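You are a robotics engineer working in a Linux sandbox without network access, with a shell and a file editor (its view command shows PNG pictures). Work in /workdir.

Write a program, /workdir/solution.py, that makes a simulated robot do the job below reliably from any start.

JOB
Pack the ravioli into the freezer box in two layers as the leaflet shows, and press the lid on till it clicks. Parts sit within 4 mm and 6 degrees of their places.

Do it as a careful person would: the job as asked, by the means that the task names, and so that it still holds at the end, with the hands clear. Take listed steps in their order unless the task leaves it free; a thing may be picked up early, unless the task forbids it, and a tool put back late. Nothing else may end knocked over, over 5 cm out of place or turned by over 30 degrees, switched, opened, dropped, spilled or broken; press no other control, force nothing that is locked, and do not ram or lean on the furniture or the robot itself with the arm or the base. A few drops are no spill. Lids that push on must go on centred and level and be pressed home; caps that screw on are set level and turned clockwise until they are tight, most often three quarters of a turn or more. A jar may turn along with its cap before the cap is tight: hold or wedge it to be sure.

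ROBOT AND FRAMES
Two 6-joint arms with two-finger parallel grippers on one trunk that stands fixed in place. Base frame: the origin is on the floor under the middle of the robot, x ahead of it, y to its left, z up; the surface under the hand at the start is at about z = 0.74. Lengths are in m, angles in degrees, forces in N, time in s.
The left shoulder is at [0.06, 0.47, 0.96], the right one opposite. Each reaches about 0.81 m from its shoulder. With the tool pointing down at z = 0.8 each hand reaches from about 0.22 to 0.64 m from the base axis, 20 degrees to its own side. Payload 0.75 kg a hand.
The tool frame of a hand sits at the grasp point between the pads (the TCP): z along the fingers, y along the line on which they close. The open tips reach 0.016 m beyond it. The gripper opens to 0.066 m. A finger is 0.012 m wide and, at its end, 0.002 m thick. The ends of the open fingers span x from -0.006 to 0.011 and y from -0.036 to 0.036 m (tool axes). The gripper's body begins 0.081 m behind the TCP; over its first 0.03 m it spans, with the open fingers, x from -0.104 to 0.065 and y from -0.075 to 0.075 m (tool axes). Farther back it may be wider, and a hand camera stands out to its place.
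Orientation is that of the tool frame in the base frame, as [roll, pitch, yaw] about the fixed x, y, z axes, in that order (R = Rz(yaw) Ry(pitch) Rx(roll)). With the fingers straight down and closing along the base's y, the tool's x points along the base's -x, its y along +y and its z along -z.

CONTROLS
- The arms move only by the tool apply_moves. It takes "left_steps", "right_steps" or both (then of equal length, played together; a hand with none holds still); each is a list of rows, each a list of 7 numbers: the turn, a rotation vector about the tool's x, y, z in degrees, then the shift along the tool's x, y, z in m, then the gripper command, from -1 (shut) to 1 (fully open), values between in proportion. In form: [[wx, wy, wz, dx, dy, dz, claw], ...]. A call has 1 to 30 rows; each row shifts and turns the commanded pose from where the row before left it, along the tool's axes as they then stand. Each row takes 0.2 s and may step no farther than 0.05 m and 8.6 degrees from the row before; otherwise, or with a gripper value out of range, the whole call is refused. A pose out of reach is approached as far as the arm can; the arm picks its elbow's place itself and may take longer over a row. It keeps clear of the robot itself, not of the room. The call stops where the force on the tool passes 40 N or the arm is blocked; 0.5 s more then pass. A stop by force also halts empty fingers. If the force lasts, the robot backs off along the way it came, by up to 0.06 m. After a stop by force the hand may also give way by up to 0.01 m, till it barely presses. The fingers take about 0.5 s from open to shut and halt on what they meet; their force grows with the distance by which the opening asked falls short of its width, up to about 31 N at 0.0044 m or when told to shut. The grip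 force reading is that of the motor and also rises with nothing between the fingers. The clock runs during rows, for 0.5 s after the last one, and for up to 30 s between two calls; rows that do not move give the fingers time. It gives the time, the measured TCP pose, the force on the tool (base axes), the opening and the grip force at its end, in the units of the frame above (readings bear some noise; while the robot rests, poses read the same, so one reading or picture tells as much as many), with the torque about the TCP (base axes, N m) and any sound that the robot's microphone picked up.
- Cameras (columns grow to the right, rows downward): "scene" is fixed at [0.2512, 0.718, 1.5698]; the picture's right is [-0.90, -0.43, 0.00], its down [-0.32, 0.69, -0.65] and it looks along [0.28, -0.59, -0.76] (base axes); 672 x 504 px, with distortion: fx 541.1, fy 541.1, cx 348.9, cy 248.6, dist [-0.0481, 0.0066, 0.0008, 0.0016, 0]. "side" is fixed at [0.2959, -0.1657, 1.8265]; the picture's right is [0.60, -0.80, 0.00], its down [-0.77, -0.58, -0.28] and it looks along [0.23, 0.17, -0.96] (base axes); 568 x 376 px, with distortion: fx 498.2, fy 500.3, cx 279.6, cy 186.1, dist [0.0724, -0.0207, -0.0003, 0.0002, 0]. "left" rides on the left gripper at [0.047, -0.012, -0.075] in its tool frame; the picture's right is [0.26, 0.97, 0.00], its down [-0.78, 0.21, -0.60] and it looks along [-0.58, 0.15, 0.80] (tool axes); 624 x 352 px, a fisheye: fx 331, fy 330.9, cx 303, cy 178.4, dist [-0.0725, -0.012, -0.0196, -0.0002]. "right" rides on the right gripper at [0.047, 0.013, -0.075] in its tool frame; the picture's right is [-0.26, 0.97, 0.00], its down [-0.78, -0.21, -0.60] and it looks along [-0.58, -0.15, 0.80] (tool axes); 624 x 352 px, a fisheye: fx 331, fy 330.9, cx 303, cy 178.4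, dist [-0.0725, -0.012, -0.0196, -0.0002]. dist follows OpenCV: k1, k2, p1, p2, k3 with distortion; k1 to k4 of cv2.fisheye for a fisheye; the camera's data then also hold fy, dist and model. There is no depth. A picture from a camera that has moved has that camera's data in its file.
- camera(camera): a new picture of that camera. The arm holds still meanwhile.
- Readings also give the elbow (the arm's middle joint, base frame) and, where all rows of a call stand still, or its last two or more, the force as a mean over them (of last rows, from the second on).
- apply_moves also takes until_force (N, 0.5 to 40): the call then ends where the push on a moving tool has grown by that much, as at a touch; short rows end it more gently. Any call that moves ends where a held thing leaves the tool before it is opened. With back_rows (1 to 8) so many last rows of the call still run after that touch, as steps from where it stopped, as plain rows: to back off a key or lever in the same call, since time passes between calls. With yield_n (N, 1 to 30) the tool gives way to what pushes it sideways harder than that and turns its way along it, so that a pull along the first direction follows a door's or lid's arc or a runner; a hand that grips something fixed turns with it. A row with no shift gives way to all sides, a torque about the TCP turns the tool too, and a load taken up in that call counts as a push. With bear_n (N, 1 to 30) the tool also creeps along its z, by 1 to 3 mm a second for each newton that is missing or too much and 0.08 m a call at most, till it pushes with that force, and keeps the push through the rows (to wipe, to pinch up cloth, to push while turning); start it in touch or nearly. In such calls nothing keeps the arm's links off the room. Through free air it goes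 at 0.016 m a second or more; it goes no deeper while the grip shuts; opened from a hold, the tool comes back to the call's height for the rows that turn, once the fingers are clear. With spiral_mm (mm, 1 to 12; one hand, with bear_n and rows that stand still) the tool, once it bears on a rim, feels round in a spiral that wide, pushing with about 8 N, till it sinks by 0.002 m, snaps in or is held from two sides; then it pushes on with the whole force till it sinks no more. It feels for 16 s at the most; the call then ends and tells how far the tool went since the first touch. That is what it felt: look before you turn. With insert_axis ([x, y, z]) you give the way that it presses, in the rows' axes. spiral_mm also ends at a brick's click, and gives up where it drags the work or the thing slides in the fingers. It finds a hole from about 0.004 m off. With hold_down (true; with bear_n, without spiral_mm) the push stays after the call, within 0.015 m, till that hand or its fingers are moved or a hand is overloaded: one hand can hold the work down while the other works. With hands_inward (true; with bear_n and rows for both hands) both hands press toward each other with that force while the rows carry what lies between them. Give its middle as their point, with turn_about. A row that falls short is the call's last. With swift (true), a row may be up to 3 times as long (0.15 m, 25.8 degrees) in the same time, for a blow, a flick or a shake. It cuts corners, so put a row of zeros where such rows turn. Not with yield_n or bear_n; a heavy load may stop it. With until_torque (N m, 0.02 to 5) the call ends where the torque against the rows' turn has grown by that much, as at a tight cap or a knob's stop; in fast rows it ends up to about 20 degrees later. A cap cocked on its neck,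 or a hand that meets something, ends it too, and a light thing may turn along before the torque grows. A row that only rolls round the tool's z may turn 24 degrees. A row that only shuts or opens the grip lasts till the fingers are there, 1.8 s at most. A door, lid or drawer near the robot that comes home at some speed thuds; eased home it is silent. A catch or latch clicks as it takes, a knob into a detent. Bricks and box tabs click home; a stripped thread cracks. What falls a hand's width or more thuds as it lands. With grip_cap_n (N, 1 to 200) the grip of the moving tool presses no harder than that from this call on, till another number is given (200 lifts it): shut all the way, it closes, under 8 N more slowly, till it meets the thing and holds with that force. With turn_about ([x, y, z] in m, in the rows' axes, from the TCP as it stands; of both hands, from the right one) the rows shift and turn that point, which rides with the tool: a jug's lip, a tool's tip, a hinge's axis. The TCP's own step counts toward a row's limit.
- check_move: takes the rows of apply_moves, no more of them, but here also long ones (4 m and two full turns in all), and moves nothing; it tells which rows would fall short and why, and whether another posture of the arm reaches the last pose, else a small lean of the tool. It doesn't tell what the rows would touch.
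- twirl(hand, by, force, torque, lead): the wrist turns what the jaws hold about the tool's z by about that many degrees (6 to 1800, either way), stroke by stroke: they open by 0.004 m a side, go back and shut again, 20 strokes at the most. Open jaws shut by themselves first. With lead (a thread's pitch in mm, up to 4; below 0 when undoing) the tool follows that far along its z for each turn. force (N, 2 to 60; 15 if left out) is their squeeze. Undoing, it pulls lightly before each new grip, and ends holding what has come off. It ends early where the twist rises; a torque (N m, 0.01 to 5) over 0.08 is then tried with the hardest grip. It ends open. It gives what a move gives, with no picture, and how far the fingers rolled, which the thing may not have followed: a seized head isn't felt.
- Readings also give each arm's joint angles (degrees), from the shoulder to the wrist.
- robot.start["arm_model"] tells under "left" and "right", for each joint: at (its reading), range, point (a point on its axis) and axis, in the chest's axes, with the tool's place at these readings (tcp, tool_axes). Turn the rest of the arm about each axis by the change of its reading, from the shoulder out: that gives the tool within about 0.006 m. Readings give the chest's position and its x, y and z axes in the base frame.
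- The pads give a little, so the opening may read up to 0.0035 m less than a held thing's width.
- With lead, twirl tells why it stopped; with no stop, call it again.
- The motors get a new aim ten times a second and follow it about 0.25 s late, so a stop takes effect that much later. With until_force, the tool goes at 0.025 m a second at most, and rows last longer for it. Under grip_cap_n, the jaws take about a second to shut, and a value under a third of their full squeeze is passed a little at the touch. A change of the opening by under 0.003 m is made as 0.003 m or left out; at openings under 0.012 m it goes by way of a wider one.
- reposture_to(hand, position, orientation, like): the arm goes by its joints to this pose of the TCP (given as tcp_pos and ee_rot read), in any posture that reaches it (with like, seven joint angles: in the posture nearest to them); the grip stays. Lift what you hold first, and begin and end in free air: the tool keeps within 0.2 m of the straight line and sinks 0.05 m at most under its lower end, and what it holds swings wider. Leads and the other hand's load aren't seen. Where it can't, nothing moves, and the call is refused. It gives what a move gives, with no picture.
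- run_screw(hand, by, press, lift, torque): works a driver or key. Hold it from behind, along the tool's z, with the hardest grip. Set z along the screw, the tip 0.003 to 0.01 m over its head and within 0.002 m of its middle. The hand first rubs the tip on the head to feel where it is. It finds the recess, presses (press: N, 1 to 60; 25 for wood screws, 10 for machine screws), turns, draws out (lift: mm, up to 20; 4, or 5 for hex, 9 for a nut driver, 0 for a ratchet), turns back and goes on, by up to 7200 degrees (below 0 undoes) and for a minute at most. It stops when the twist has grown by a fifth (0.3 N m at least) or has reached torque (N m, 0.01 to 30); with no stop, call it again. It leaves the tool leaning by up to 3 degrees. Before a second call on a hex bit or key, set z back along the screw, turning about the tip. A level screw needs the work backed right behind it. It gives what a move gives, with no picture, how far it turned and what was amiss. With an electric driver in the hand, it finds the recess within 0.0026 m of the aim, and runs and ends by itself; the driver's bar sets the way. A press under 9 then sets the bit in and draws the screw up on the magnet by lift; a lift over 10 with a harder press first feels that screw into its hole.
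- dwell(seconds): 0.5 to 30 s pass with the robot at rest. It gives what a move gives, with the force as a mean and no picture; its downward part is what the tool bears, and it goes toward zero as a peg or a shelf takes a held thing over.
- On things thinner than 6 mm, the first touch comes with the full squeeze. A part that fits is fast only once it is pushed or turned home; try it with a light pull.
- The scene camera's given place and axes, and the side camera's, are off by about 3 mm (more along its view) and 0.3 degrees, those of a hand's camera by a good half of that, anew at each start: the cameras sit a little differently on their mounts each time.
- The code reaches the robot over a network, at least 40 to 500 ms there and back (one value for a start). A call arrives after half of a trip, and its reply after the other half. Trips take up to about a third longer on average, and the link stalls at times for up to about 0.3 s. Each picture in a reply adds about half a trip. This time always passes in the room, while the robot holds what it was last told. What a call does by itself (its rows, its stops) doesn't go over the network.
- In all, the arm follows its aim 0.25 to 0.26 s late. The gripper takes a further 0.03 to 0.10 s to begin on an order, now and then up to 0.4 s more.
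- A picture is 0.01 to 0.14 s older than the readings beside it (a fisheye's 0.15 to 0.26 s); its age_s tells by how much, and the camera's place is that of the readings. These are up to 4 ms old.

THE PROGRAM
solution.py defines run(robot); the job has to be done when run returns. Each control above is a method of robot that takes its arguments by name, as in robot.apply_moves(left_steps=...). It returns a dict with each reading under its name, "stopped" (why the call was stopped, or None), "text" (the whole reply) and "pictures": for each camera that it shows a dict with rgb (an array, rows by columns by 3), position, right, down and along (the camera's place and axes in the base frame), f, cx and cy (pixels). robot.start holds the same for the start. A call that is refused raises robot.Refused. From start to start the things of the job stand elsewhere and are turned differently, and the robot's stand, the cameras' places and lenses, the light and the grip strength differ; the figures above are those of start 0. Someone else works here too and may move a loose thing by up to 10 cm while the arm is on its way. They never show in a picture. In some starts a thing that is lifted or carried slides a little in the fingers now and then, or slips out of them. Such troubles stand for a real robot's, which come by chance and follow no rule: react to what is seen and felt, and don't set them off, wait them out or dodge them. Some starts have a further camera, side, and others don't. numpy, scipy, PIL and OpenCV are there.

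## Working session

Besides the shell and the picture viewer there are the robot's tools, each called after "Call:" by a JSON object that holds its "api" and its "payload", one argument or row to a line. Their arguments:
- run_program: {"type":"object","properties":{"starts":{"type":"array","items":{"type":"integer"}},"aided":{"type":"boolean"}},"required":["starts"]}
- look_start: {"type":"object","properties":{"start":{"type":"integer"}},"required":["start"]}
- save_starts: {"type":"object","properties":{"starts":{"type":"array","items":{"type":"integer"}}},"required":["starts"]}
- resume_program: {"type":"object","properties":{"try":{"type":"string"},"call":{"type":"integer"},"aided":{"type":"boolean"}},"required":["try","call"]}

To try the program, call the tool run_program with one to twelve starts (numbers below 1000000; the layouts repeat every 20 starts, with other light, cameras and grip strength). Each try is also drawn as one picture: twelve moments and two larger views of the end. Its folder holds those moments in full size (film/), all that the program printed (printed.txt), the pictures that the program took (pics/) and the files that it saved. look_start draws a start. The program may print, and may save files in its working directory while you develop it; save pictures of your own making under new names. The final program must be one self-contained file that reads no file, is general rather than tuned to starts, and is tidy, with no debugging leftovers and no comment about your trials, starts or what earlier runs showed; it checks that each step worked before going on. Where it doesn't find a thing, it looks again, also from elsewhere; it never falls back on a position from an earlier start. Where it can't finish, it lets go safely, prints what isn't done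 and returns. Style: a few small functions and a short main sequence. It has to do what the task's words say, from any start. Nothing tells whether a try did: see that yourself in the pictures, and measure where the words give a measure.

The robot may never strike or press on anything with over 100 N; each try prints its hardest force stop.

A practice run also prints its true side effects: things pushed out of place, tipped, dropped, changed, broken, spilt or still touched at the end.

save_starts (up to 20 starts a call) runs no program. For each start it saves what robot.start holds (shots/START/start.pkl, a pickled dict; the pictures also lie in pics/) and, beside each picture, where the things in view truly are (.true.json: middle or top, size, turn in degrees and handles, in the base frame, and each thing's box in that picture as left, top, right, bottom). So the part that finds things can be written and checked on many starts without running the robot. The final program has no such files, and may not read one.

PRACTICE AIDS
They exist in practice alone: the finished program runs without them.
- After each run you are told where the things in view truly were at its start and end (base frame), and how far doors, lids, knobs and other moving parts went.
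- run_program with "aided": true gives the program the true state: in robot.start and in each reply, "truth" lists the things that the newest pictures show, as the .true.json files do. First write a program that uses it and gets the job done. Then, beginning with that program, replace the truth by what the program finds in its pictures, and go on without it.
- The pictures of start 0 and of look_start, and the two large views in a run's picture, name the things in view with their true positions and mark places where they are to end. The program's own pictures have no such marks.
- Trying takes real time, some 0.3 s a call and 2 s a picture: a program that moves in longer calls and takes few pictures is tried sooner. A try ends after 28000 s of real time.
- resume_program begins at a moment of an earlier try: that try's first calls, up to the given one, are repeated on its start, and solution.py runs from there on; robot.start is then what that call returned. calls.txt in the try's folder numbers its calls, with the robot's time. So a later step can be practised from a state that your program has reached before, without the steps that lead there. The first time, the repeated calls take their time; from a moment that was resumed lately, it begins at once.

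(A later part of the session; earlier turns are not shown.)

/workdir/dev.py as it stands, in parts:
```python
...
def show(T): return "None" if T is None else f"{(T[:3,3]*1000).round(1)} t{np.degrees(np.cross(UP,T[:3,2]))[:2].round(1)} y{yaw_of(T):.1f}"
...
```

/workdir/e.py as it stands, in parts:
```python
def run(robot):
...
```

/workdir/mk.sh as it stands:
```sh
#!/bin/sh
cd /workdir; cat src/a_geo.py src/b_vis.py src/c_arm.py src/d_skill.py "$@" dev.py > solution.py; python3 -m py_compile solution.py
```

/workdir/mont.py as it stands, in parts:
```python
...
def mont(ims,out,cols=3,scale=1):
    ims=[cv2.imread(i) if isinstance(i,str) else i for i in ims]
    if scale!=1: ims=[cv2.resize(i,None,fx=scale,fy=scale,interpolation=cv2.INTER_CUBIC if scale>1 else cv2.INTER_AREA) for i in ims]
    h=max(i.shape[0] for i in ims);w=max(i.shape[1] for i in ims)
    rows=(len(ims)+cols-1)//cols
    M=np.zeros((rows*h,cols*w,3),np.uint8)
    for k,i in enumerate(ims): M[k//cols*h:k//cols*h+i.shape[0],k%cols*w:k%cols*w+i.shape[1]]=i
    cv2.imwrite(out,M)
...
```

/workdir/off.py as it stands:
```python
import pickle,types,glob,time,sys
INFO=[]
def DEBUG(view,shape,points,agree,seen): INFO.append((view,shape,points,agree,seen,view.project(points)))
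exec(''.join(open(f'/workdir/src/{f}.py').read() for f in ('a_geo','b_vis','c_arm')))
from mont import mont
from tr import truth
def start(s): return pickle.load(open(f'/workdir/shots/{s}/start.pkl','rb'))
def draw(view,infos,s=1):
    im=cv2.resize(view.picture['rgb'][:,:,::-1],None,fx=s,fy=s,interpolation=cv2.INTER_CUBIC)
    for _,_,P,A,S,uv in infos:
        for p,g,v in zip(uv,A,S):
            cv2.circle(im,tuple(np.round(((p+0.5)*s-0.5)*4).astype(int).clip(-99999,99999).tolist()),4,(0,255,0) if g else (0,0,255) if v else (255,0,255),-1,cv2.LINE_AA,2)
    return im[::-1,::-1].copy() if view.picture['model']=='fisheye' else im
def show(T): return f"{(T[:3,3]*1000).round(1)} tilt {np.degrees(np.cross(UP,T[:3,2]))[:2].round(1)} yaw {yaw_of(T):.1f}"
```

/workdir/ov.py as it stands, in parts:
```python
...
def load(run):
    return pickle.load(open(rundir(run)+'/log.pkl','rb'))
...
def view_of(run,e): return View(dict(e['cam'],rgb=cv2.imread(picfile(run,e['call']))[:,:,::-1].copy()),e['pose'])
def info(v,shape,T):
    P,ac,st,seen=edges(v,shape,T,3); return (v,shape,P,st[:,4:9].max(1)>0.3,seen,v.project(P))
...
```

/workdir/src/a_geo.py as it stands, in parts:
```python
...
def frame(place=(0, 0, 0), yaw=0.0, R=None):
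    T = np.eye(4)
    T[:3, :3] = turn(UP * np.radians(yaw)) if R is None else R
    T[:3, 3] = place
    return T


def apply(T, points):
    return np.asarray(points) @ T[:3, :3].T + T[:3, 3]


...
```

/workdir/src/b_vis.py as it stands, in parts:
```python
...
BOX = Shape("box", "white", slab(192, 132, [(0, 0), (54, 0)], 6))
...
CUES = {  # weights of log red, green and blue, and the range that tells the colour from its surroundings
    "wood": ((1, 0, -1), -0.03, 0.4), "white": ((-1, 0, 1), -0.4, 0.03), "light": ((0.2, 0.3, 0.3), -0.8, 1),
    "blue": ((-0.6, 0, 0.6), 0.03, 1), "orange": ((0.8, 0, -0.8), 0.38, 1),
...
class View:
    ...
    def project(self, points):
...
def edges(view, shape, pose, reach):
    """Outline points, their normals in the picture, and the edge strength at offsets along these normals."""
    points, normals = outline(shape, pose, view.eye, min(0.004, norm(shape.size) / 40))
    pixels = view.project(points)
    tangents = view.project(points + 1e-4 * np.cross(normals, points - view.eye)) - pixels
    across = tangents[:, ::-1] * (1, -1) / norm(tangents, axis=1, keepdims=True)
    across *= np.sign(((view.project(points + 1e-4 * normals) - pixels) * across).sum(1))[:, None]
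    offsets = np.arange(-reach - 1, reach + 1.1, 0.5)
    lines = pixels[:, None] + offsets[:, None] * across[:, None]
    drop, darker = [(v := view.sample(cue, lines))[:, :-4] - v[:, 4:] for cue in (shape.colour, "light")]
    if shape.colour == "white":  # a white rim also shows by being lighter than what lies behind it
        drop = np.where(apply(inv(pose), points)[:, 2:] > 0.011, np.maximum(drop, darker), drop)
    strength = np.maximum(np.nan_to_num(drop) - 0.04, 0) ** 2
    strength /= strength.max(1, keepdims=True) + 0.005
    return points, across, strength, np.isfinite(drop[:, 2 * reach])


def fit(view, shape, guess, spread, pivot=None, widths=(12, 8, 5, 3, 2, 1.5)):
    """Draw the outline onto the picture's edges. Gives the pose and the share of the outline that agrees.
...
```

View /workdir/v/a.png

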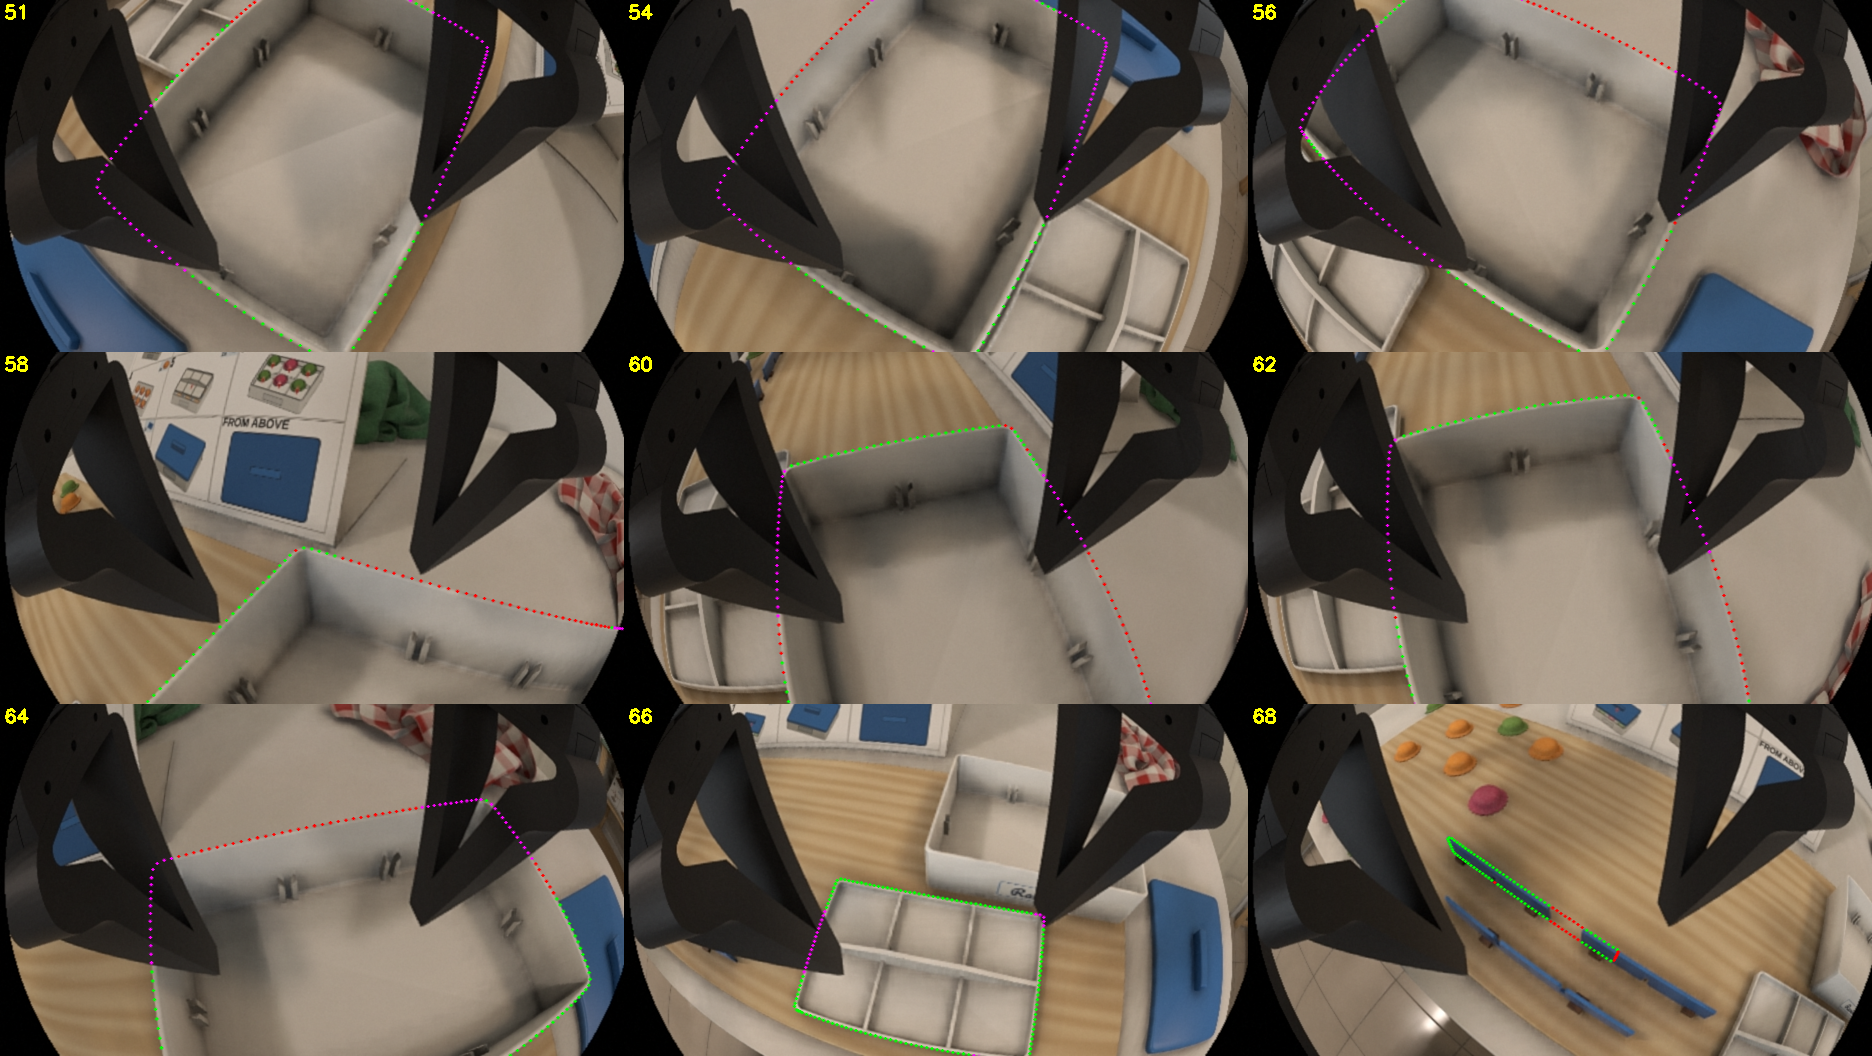

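```bash
cd /workdir; cat > t15.py <<'E'
from ov import *
ims=[]
for run,calls in(('008_start0',(54,56,58,60,64)),('008_start6',(55,57,59,61,65))):
    L=load(run)
    for c in calls:
        e=max([e for e in L if e['call']==c],key=lambda e:e['sc']); v=view_of(run,e); T=e['T']
        sg=1 if T[0,1]>0 else -1
        xs=np.arange(-90,90,0.4)/1000; ys=np.arange(54,78,0.25)/1000
        G=np.stack([*np.meshgrid(xs,sg*ys),np.full((len(ys),len(xs)),0.054)],-1); uv=v.project(apply(T,G)).astype(np.float32)
        Lg=cv2.remap(np.where(v.unseen[...,None],np.nan,v.log).astype(np.float32),uv,None,cv2.INTER_LINEAR,borderValue=(np.nan,)*3)
        rows=[]
        for m,k in((Lg.mean(2),500),(Lg[...,2]-Lg[...,0],1200)):
            m=m-np.nanmedian(m); rows.append(np.clip(128+np.nan_to_num(m)*k,0,255).astype(np.uint8))
        im=cv2.cvtColor(np.vstack(rows),cv2.COLOR_GRAY2BGR); im[48,::8]=im[96+48,::8]=(0,0,255); im[38,::8]=im[96+38,::8]=(0,255,0); ims.append(im)
mont(ims,'v/a.png',4)
E
python3 t15.py
```

```text
(no output)
```

View /workdir/v/a.png

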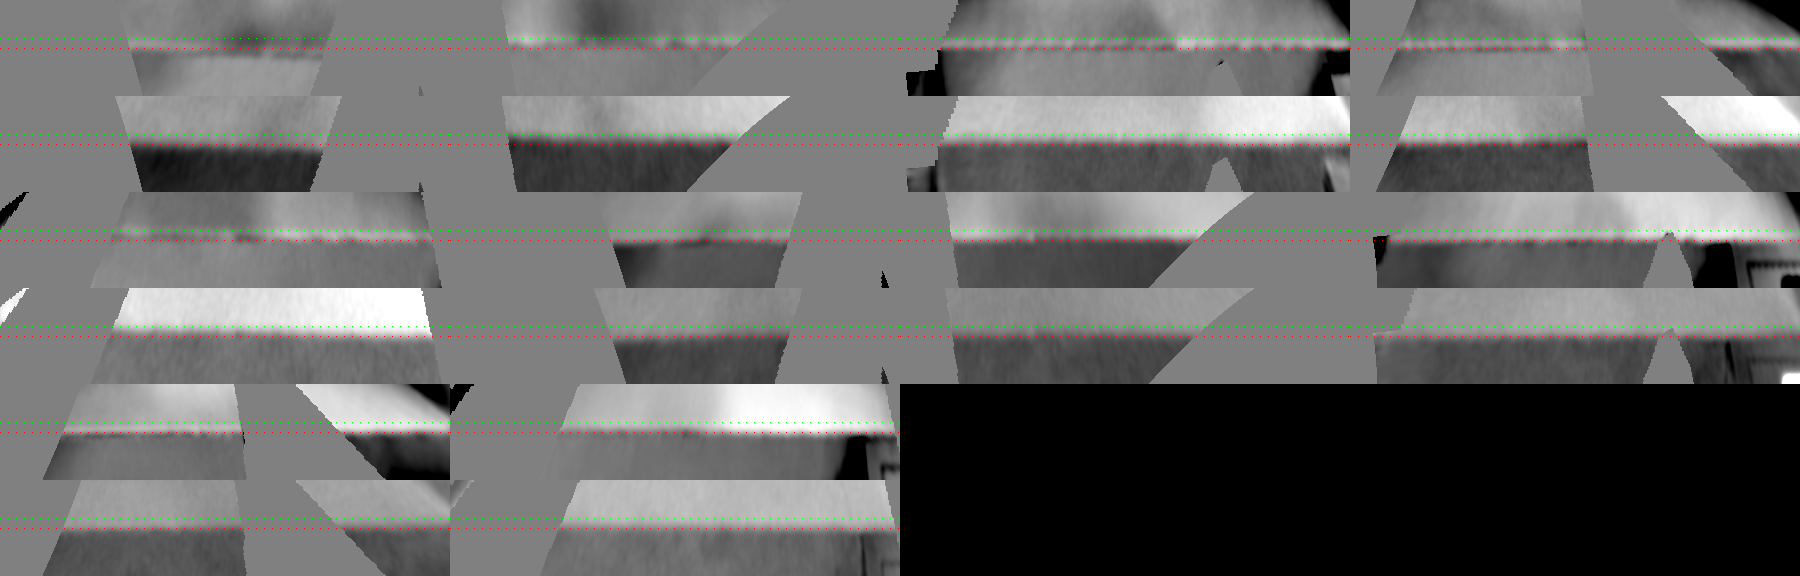

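```bash
cd /workdir; python3 - <<'E'
s=open('src/b_vis.py').read()
s=s.replace('"white": ((-1, 0, 1), -0.4, 0.03), "light": ((0.2, 0.3, 0.3), -0.8, 1)','"white": ((-1.8, 0, 1.8), -0.6, 0.3), "light": ((0.2, 0.3, 0.3), -0.8, 1)')
s=s.replace("np.maximum(drop, darker), drop)","drop + np.maximum(darker, 0), drop)")
s=s.replace("    strength = np.maximum(np.nan_to_num(drop) - 0.04, 0) ** 2\n","    strength = np.maximum(cv2.blur(np.nan_to_num(drop), (1, 3)) - 0.035, 0) ** 2\n")
s=s.replace("keepdims=True) + 0.005","keepdims=True) + 0.004")
open('src/b_vis.py','w').write(s)
E
cat > t16.py <<'E'
from ov import *
ims=[]
for run in('008_start0','008_start6'):
    L=load(run)
    for c in sorted(set(e['call'] for e in L if e['shape']=='box')):
        e=max([e for e in L if e['call']==c and e['shape']=='box'],key=lambda e:e['sc']); v=view_of(run,e)
        R=[fit(v,BOX,frame(d)@e['guess'],e['spread'],e['pivot']) for d in([0,0,0],[0.003,0.003,0.002],[-0.003,0.003,-0.002])]
        T,sc=R[0]; print(run[4:],c,show(T),round(sc,2),'was',round(e['sc'],2),'spread',np.ptp([r[0][:3,3] for r in R],axis=0).round(4)*1000)
        if c>47 and run[-1]=='0': ims.append(draw(v,[info(v,BOX,T)]))
mont(ims[:6],'v/a.png',3)
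E
python3 t16.py
```

```text
start0 27 [577.5 -10.1 749.2] tilt [-1.5  0.2] yaw 91.7 0.95 was 0.92 spread [0.5 0.1 0.7]
start0 30 [577.2 -13.4 745.9] tilt [-2.1  0.3] yaw 90.1 0.57 was 0.52 spread [0.6 0.2 1. ]
start0 32 [585.8  -9.5 751.2] tilt [-0. -0.] yaw 89.7 0.55 was 0.48 spread [1.6 0.2 0.2]
start0 37 [580.5 -13.4 780.1] tilt [-1.3 -1.8] yaw 90.0 0.43 was 0.34 spread [3.7 0.4 1.6]
start0 39 [ 588.3 -341.9  794.2] tilt [ 1.7 -0.7] yaw 89.2 0.41 was 0.35 spread [3.7 1.  4. ]
start0 45 [ 589.1 -332.8  757.8] tilt [ 1.6 -0.8] yaw 90.8 0.91 was 0.73 spread [0.2 0.1 0.4]
start0 48 [ 588.8 -340.3  750.1] tilt [ 0.5 -0.4] yaw 90.8 0.66 was 0.6 spread [0.5 0.1 0.7]
start0 51 [ 587.5 -341.9  750. ] tilt [-0.3 -0.5] yaw 90.5 0.55 was 0.5 spread [0.4 0.1 0.5]
start0 54 [ 588.3 -339.2  753.9] tilt [-0.2 -0.3] yaw 91.2 0.51 was 0.4 spread [0.2 0.3 0.6]
start0 56 [ 586.9 -338.7  753.7] tilt [1.2 0.2] yaw 90.6 0.64 was 0.44 spread [0.6 0.1 0.8]
start0 58 [ 588.5 -341.3  752.3] tilt [ 0.  -0.2] yaw 90.4 0.74 was 0.33 spread [1.6 1.5 1.7]
start0 60 [ 587.5 -337.7  751.6] tilt [0.6 0.2] yaw 90.3 0.72 was 0.47 spread [0.2 0.8 0.4]
start0 62 [ 587.2 -341.9  753.6] tilt [-0.3  0.3] yaw 90.1 0.72 was 0.53 spread [0.1 0.5 0.4]
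start0 64 [ 587.1 -341.3  751. ] tilt [0.2 0.7] yaw 90.9 0.73 was 0.41 spread [0.2 0.1 0.3]
start6 23 [457.4  -9.1 751.5] tilt [0.6 0.6] yaw 45.6 0.94 was 0.94 spread [0.3 0.  0.5]
start6 26 [461.2 -12.  752.1] tilt [0.2 0. ] yaw 44.2 0.6 was 0.6 spread [1.3 1.  1.7]
start6 28 [463.3 -11.9 752.6] tilt [ 0.1 -0.2] yaw 44.1 0.62 was 0.62 spread [1.5 1.7 2. ]
start6 38 [462.  -13.3 785.1] tilt [-0.6  1.1] yaw 44.2 0.49 was 0.44 spread [1.  1.7 2.7]
start6 40 [ 480.7 -317.5  789. ] tilt [0.7 1.6] yaw 88.7 0.48 was 0.4 spread [2.1 0.3 1.5]
start6 46 [ 479.4 -318.3  751.5] tilt [ 0.2 -0.4] yaw 90.4 0.93 was 0.85 spread [0.2 0.1 0.5]
start6 49 [ 500.4 -313.6  751.7] tilt [-0.4 -0.2] yaw 90.6 0.54 was 0.54 spread [0.2 5.9 0.4]
start6 52 [ 499.1 -287.4  750. ] tilt [ 0.4 -1.1] yaw 90.4 0.69 was 0.68 spread [0.7 0.1 0.7]
start6 55 [ 497.  -286.7  754.5] tilt [-0.7 -0.4] yaw 88.8 0.59 was 0.44 spread [0.3 0.1 0.7]
start6 57 [ 496.9 -285.2  750.9] tilt [0.3 0.6] yaw 90.3 0.71 was 0.59 spread [0.5 0.  0.6]
start6 59 [ 501.5 -284.3  753.6] tilt [-0.3 -0. ] yaw 89.3 0.72 was 0.48 spread [1.5 1.5 1.5]
start6 61 [ 497.2 -284.   752.2] tilt [-0.1  0. ] yaw 89.4 0.75 was 0.6 spread [0.1 0.7 0.4]
start6 63 [ 494.6 -285.6  750.6] tilt [-0.1  0.2] yaw 90.0 0.76 was 0.7 spread [0.1 0.5 0.4]
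start6 65 [ 497.8 -285.1  754.4] tilt [-0.3  0.8] yaw 89.5 0.69 was 0.56 spread [0.3 0.1 0.4]
```

View /workdir/v/a.png

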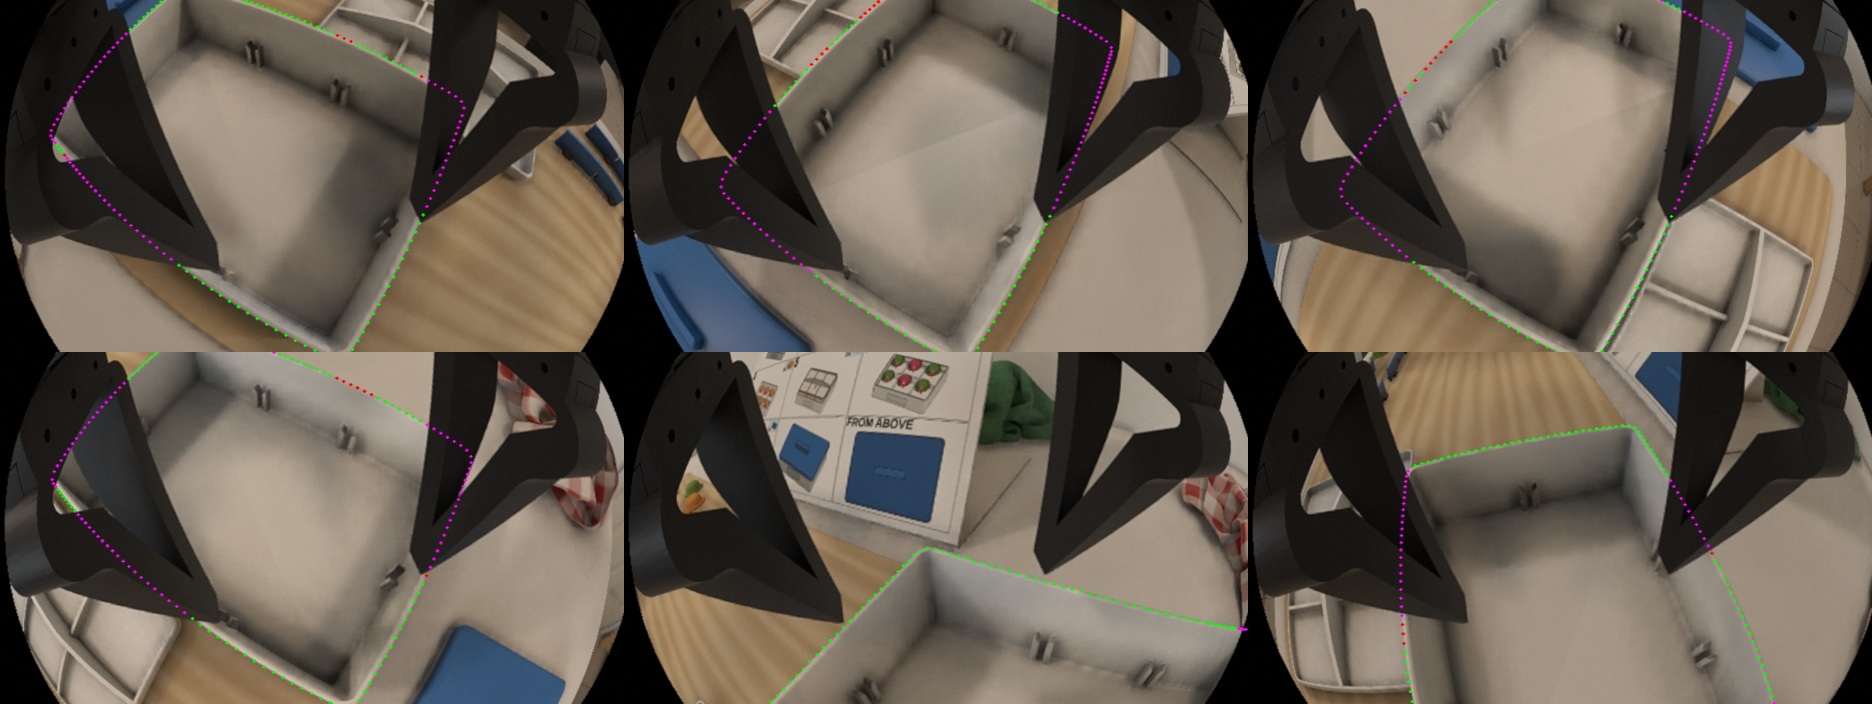

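```bash
cd /workdir && cat src/a_geo.py && cat src/b_vis.py
```

```text
from itertools import islice, product

import cv2
import numpy as np
from numpy.linalg import inv, norm
from scipy.spatial.transform import Rotation

UP = np.array([0.0, 0.0, 1.0])


# ---------------------------------------------------------------- geometry

def turn(vector):
    """Rotation matrix of a rotation vector (radians)."""
    return cv2.Rodrigues(np.asarray(vector, float))[0]


def rotvec(R):
    return Rotation.from_matrix(R).as_rotvec()


def frame(place=(0, 0, 0), yaw=0.0, R=None):
    T = np.eye(4)
    T[:3, :3] = turn(UP * np.radians(yaw)) if R is None else R
    T[:3, 3] = place
    return T


def apply(T, points):
    return np.asarray(points) @ T[:3, :3].T + T[:3, 3]


def wrap(angle, period=360):
    return (angle + period / 2) % period - period / 2


def bearing(vector):
    return np.degrees(np.arctan2(vector[1], vector[0]))


def yaw_of(T):
    return bearing(T[:3, 0])


def raised(T, height):
    return frame(UP * height) @ T


def hand_at(tip, heading, lean=0.0):
    """Pose of the fingertips pointing down; the camera looks towards the heading, as do leaning fingers."""
    R = turn(UP * np.radians(heading)) @ turn([0, -np.radians(lean), 0]) @ np.diag([-1.0, 1.0, -1.0])
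    return frame(tip, R=R)


def heading_of(T):
    return bearing(T[:3, 1]) - 90


# ---------------------------------------------------------------- shapes of the things (mm)

TABLE_Z, BOARD_Z = 0.740, 0.752


def slab(length, width, levels, radius=0.0, at=(0, 0)):
    """Corners of a block with rounded upright edges; levels lists (height, inset)."""
    angle = np.radians(np.add.outer([0, 90, 180, 270], [0, 30, 60, 90]).ravel())
    signs = np.repeat([[1, 1], [-1, 1], [-1, -1], [1, -1]], 4, axis=0)
    rings = []
    for z, inset in levels:
        r = max(radius - inset, 0)
        ring = signs * (np.array([length, width]) / 2 - inset - r) + r * np.c_[np.cos(angle), np.sin(angle)]
        rings.append(np.c_[ring + at, np.full(16, z)])
    return np.unique(np.vstack(rings).round(6), axis=0) / 1000


def turned(*profile):
    """Points of a round body; the profile lists (radius, height)."""
    angle = np.linspace(0, 2 * np.pi, 32, endpoint=False)
    return np.vstack([np.c_[r * np.cos(angle), r * np.sin(angle), np.full(32, z)] for r, z in profile]) / 1000


class Shape:
    """A thing as convex parts of one colour. Its frame is at the middle of its foot, x along its length."""

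    def __init__(self, name, colour, *parts):
        self.name, self.colour, self.parts = name, colour, parts
        self.size = np.ptp(np.vstack(parts), axis=0)


BOARD = Shape("board", "wood", slab(320, 880, [(-12, 0), (0, 0)], 10))
BOX = Shape("box", "white", slab(192, 132, [(0, 0), (54, 0)], 6))
SHELF = Shape("shelf", "white", slab(183, 123, [(0, 0), (12, 0)], 3), slab(60, 4, [(0, 0), (26, 0)]))
LID = Shape("lid", "blue", slab(199, 139, [(0, 0), (7, 0), (9, 1), (10, 3)], 7), slab(70, 14, [(10, 0), (25, 0)], 2))
LONG = Shape("long divider", "blue", slab(184, 3, [(0, 0), (22, 0)]))
SHORT = Shape("short divider", "blue", slab(124, 3, [(0, 0), (22, 0)]))
RAVIOLI = {colour: Shape(colour + " raviolo", colour, turned((22.3, 0), (22.3, 2)),
                         turned((16.7, 2), (16.7, 9), (15.6, 12), (13, 14.8), (8, 16.6), (1, 17)))
           for colour in ("orange", "pink", "green")}


def silhouette(points, eye):
    """Corners of a convex part's outline as seen from the eye, and the outward normals of its sides."""
    rays = (points - eye) / norm(points - eye, axis=1, keepdims=True)
    ahead = rays.mean(0) / norm(rays.mean(0))
    flat = rays @ np.linalg.svd(ahead[None])[2][1:].T / np.maximum(rays @ ahead, 0.02)[:, None]
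    corners = points[cv2.convexHull(flat.astype(np.float32), returnPoints=False)[:, 0]]
    normals = np.cross(corners - eye, np.roll(corners, -1, 0) - eye)
    normals /= norm(normals, axis=1, keepdims=True) + 1e-15
    return corners, normals * -np.sign((normals @ ahead).sum())


def outline(shape, pose, eye, spacing):
    """Evenly spaced points on a thing's outline, with their outward normals."""
    hulls, found = [silhouette(apply(pose, part), eye) for part in shape.parts], []
    for corners, normals in hulls:
        sides = np.roll(corners, -1, 0) - corners
        run = np.r_[0, np.cumsum(norm(sides, axis=1) + 1e-12)]
        along = np.arange(spacing / 2, run[-1], spacing)
        k = np.searchsorted(run, along) - 1
        points = corners[k] + sides[k] * ((along - run[k]) / np.diff(run)[k])[:, None]
        free = np.ones(len(points), bool)
        for other, planes in hulls:
            free &= other is corners or ((points - eye) @ planes.T).max(1) > 0.0008
        found.append(np.c_[points, normals[k]][free])
    return np.hsplit(np.vstack(found), 2)


# ---------------------------------------------------------------- seeing

CUES = {  # weights of log red, green and blue, and the range that tells the colour from its surroundings
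    "wood": ((1, 0, -1), -0.03, 0.4), "white": ((-1.8, 0, 1.8), -0.6, 0.3), "light": ((0.2, 0.3, 0.3), -0.8, 1),
    "blue": ((-0.6, 0, 0.6), 0.03, 1), "orange": ((0.8, 0, -0.8), 0.38, 1),
    "pink": ((0.6, -0.95, 0.35), 0.05, 1), "green": ((-0.7, 1.3, -0.6), 0.1, 1)}


def camera_pose(picture):
    return frame(picture["position"], R=turn(rotvec(np.array([picture[k] for k in ("right", "down", "along")]).T)))


class View:
    """A picture and the pose that it was taken from. The robot's own dark parts count as unseen."""

    def __init__(self, picture, pose=None):
        self.picture, self.pose = picture, camera_pose(picture) if pose is None else pose
        self.rgb = cv2.GaussianBlur(picture["rgb"].astype(np.float32), (0, 0), 0.8)
        self.log = np.log(self.rgb + 12)
        bright = self.rgb.max(2)
        white = np.median(self.log[self.rgb.min(2) >= np.percentile(self.rgb.min(2), 90)], axis=0)
        self.log -= white
        dark = (bright < 0.36 * np.percentile(bright, 90)) & (np.ptp(self.log, axis=2) < 0.4)
        dark = cv2.morphologyEx(dark.astype(np.uint8), cv2.MORPH_OPEN, np.ones((7, 7), np.uint8))
        self.unseen = cv2.dilate(dark, np.ones((7, 7), np.uint8)) > 0
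        self.cues = {}

    @property
    def eye(self):
        return self.pose[:3, 3]

    def project(self, points):
        x, y, z = np.moveaxis((points - self.eye) @ self.pose[:3, :3], -1, 0)
        pic, r = self.picture, np.hypot(x, y) + 1e-12
        angle, d = np.arctan2(r, z), pic["dist"]
        if pic["model"] == "fisheye":
            k = angle * np.polyval([*d[::-1], 1], np.minimum(angle, 1.15) ** 2) / r
        else:
            plain = np.tan(np.minimum(angle, 1.0))
            k = plain * np.polyval([d[1], d[0], 1], plain ** 2) / r
        return np.stack([x * k * pic["f"] + pic["cx"], y * k * pic["fy"] + pic["cy"]], -1)

    def sample(self, colour, pixels):
        """How much of a colour there is at these pixels; nan where they are unseen."""
        if colour not in self.cues:
            weights, low, high = CUES[colour]
            self.cues[colour] = np.where(self.unseen, np.nan, np.clip(self.log @ weights, low, high)).astype(np.float32)
        return cv2.remap(self.cues[colour], pixels.astype(np.float32), None, cv2.INTER_LINEAR, borderValue=np.nan)


def candidates(view, shape, around, span, turns=range(0, 180, 6), cell=0.004):
    """Level poses within the span (x, y) of a pose, best first, where the outline has colour contrast."""
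    half, rim = np.ceil(np.array(span) / cell).astype(int), int(norm(shape.size) / 2 / cell) + 4
    grid = np.stack(np.meshgrid(*[np.arange(-n - rim, n + rim + 1, 0.5) * cell for n in half], [0], indexing="ij"), -1)
    layers, scores = {}, []

    def window(height, offset):
        if height not in layers:
            layers[height] = cv2.pyrDown(view.sample(shape.colour, view.project(apply(around, grid[:, :, 0] + UP * height))))
        i, j = np.round(offset[:2] / cell).astype(int) + rim
        return layers[height][i:i + 2 * half[0] + 1, j:j + 2 * half[1] + 1]

    for yaw in turns:
        points, normals = outline(shape, frame(yaw=yaw), apply(inv(around), view.eye), norm(shape.size) / 24)
        steps = normals * 1.2 * cell / norm(normals[:, :2], axis=1, keepdims=True)
        contrast = np.array([window(z, p - step) - window(z, p + step)
                             for p, step, z in zip(points, steps, np.round(points[:, 2] / 0.006) * 0.006)])
        seen = np.isfinite(contrast).sum(0)
        scores.append(np.nansum(np.clip(contrast, -0.1, 0.25), 0) / (0.25 * (seen + 0.3 * len(points))))
    scores = np.array(scores)
    while scores.max() > 0.15:
        k, i, j = np.unravel_index(scores.argmax(), scores.shape)
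        yield around @ frame([*(([i, j] - half) * cell), 0], turns[k])
        scores[max(k - 3, 0):k + 4, max(i - 6, 0):i + 7, max(j - 6, 0):j + 7] = 0


def edges(view, shape, pose, reach):
    """Outline points, their normals in the picture, and the edge strength at offsets along these normals."""
    points, normals = outline(shape, pose, view.eye, min(0.004, norm(shape.size) / 40))
    pixels = view.project(points)
    tangents = view.project(points + 1e-4 * np.cross(normals, points - view.eye)) - pixels
    across = tangents[:, ::-1] * (1, -1) / norm(tangents, axis=1, keepdims=True)
    across *= np.sign(((view.project(points + 1e-4 * normals) - pixels) * across).sum(1))[:, None]
    offsets = np.arange(-reach - 1, reach + 1.1, 0.5)
    lines = pixels[:, None] + offsets[:, None] * across[:, None]
    drop, darker = [(v := view.sample(cue, lines))[:, :-4] - v[:, 4:] for cue in (shape.colour, "light")]
    if shape.colour == "white":  # a white rim also shows by being lighter than what lies behind it
        drop = np.where(apply(inv(pose), points)[:, 2:] > 0.011, drop + np.maximum(darker, 0), drop)
    strength = np.maximum(cv2.blur(np.nan_to_num(drop), (1, 3)) - 0.035, 0) ** 2
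    strength /= strength.max(1, keepdims=True) + 0.004
    return points, across, strength, np.isfinite(drop[:, 2 * reach])


def fit(view, shape, guess, spread, pivot=None, widths=(12, 8, 5, 3, 2, 1.5)):
    """Draw the outline onto the picture's edges. Gives the pose and the share of the outline that agrees.

    spread: how far the guess may be off in x, y, z (m), in tilt about the pivot and in yaw (degrees).
    """
    pivot = guess[:3, 3] if pivot is None else pivot

    def posed(change):
        tilt = frame(pivot + change[:3], R=turn([*change[3:5], 0])) @ frame(-pivot)
        return tilt @ guess @ frame(R=turn(UP * change[5]))

    prior = 1 / np.r_[spread[:3], np.radians([spread[3], spread[3], spread[4]])] ** 2
    change = np.zeros(6)
    for width in widths:
        pose = posed(change)
        reach = int(2 * width + 1)
        points, across, strength, seen = edges(view, shape, pose, reach)
        offsets = np.arange(-reach, reach + 0.1, 0.5)
        moved = [view.project(apply(posed(change + nudge) @ inv(pose), points)) for nudge in np.eye(6) * 1e-5]
        slopes = ((np.array(moved) - view.project(points)) * across).sum(2).T / 1e-5
        step = np.zeros(6)
        for _ in range(4):
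            pull = strength * np.exp(-0.5 * ((offsets - (slopes @ step)[:, None]) / width) ** 2)
            gaps, best = pull @ offsets / (pull.sum(1) + 1e-9), pull.max(1)
            weights = best / (best + 0.15) * 25 / ((seen.sum() + 20) * (0.5 + width ** 2))
            step = np.linalg.solve(slopes.T * weights @ slopes + np.diag(prior), slopes.T * weights @ gaps - prior * change)
        change = change + step
    agree = seen & (best > 0.3) & (abs(gaps - slopes @ step) < 1.2)
    return posed(change), agree.sum() / (0.75 * seen.sum() + 0.25 * len(seen))
```

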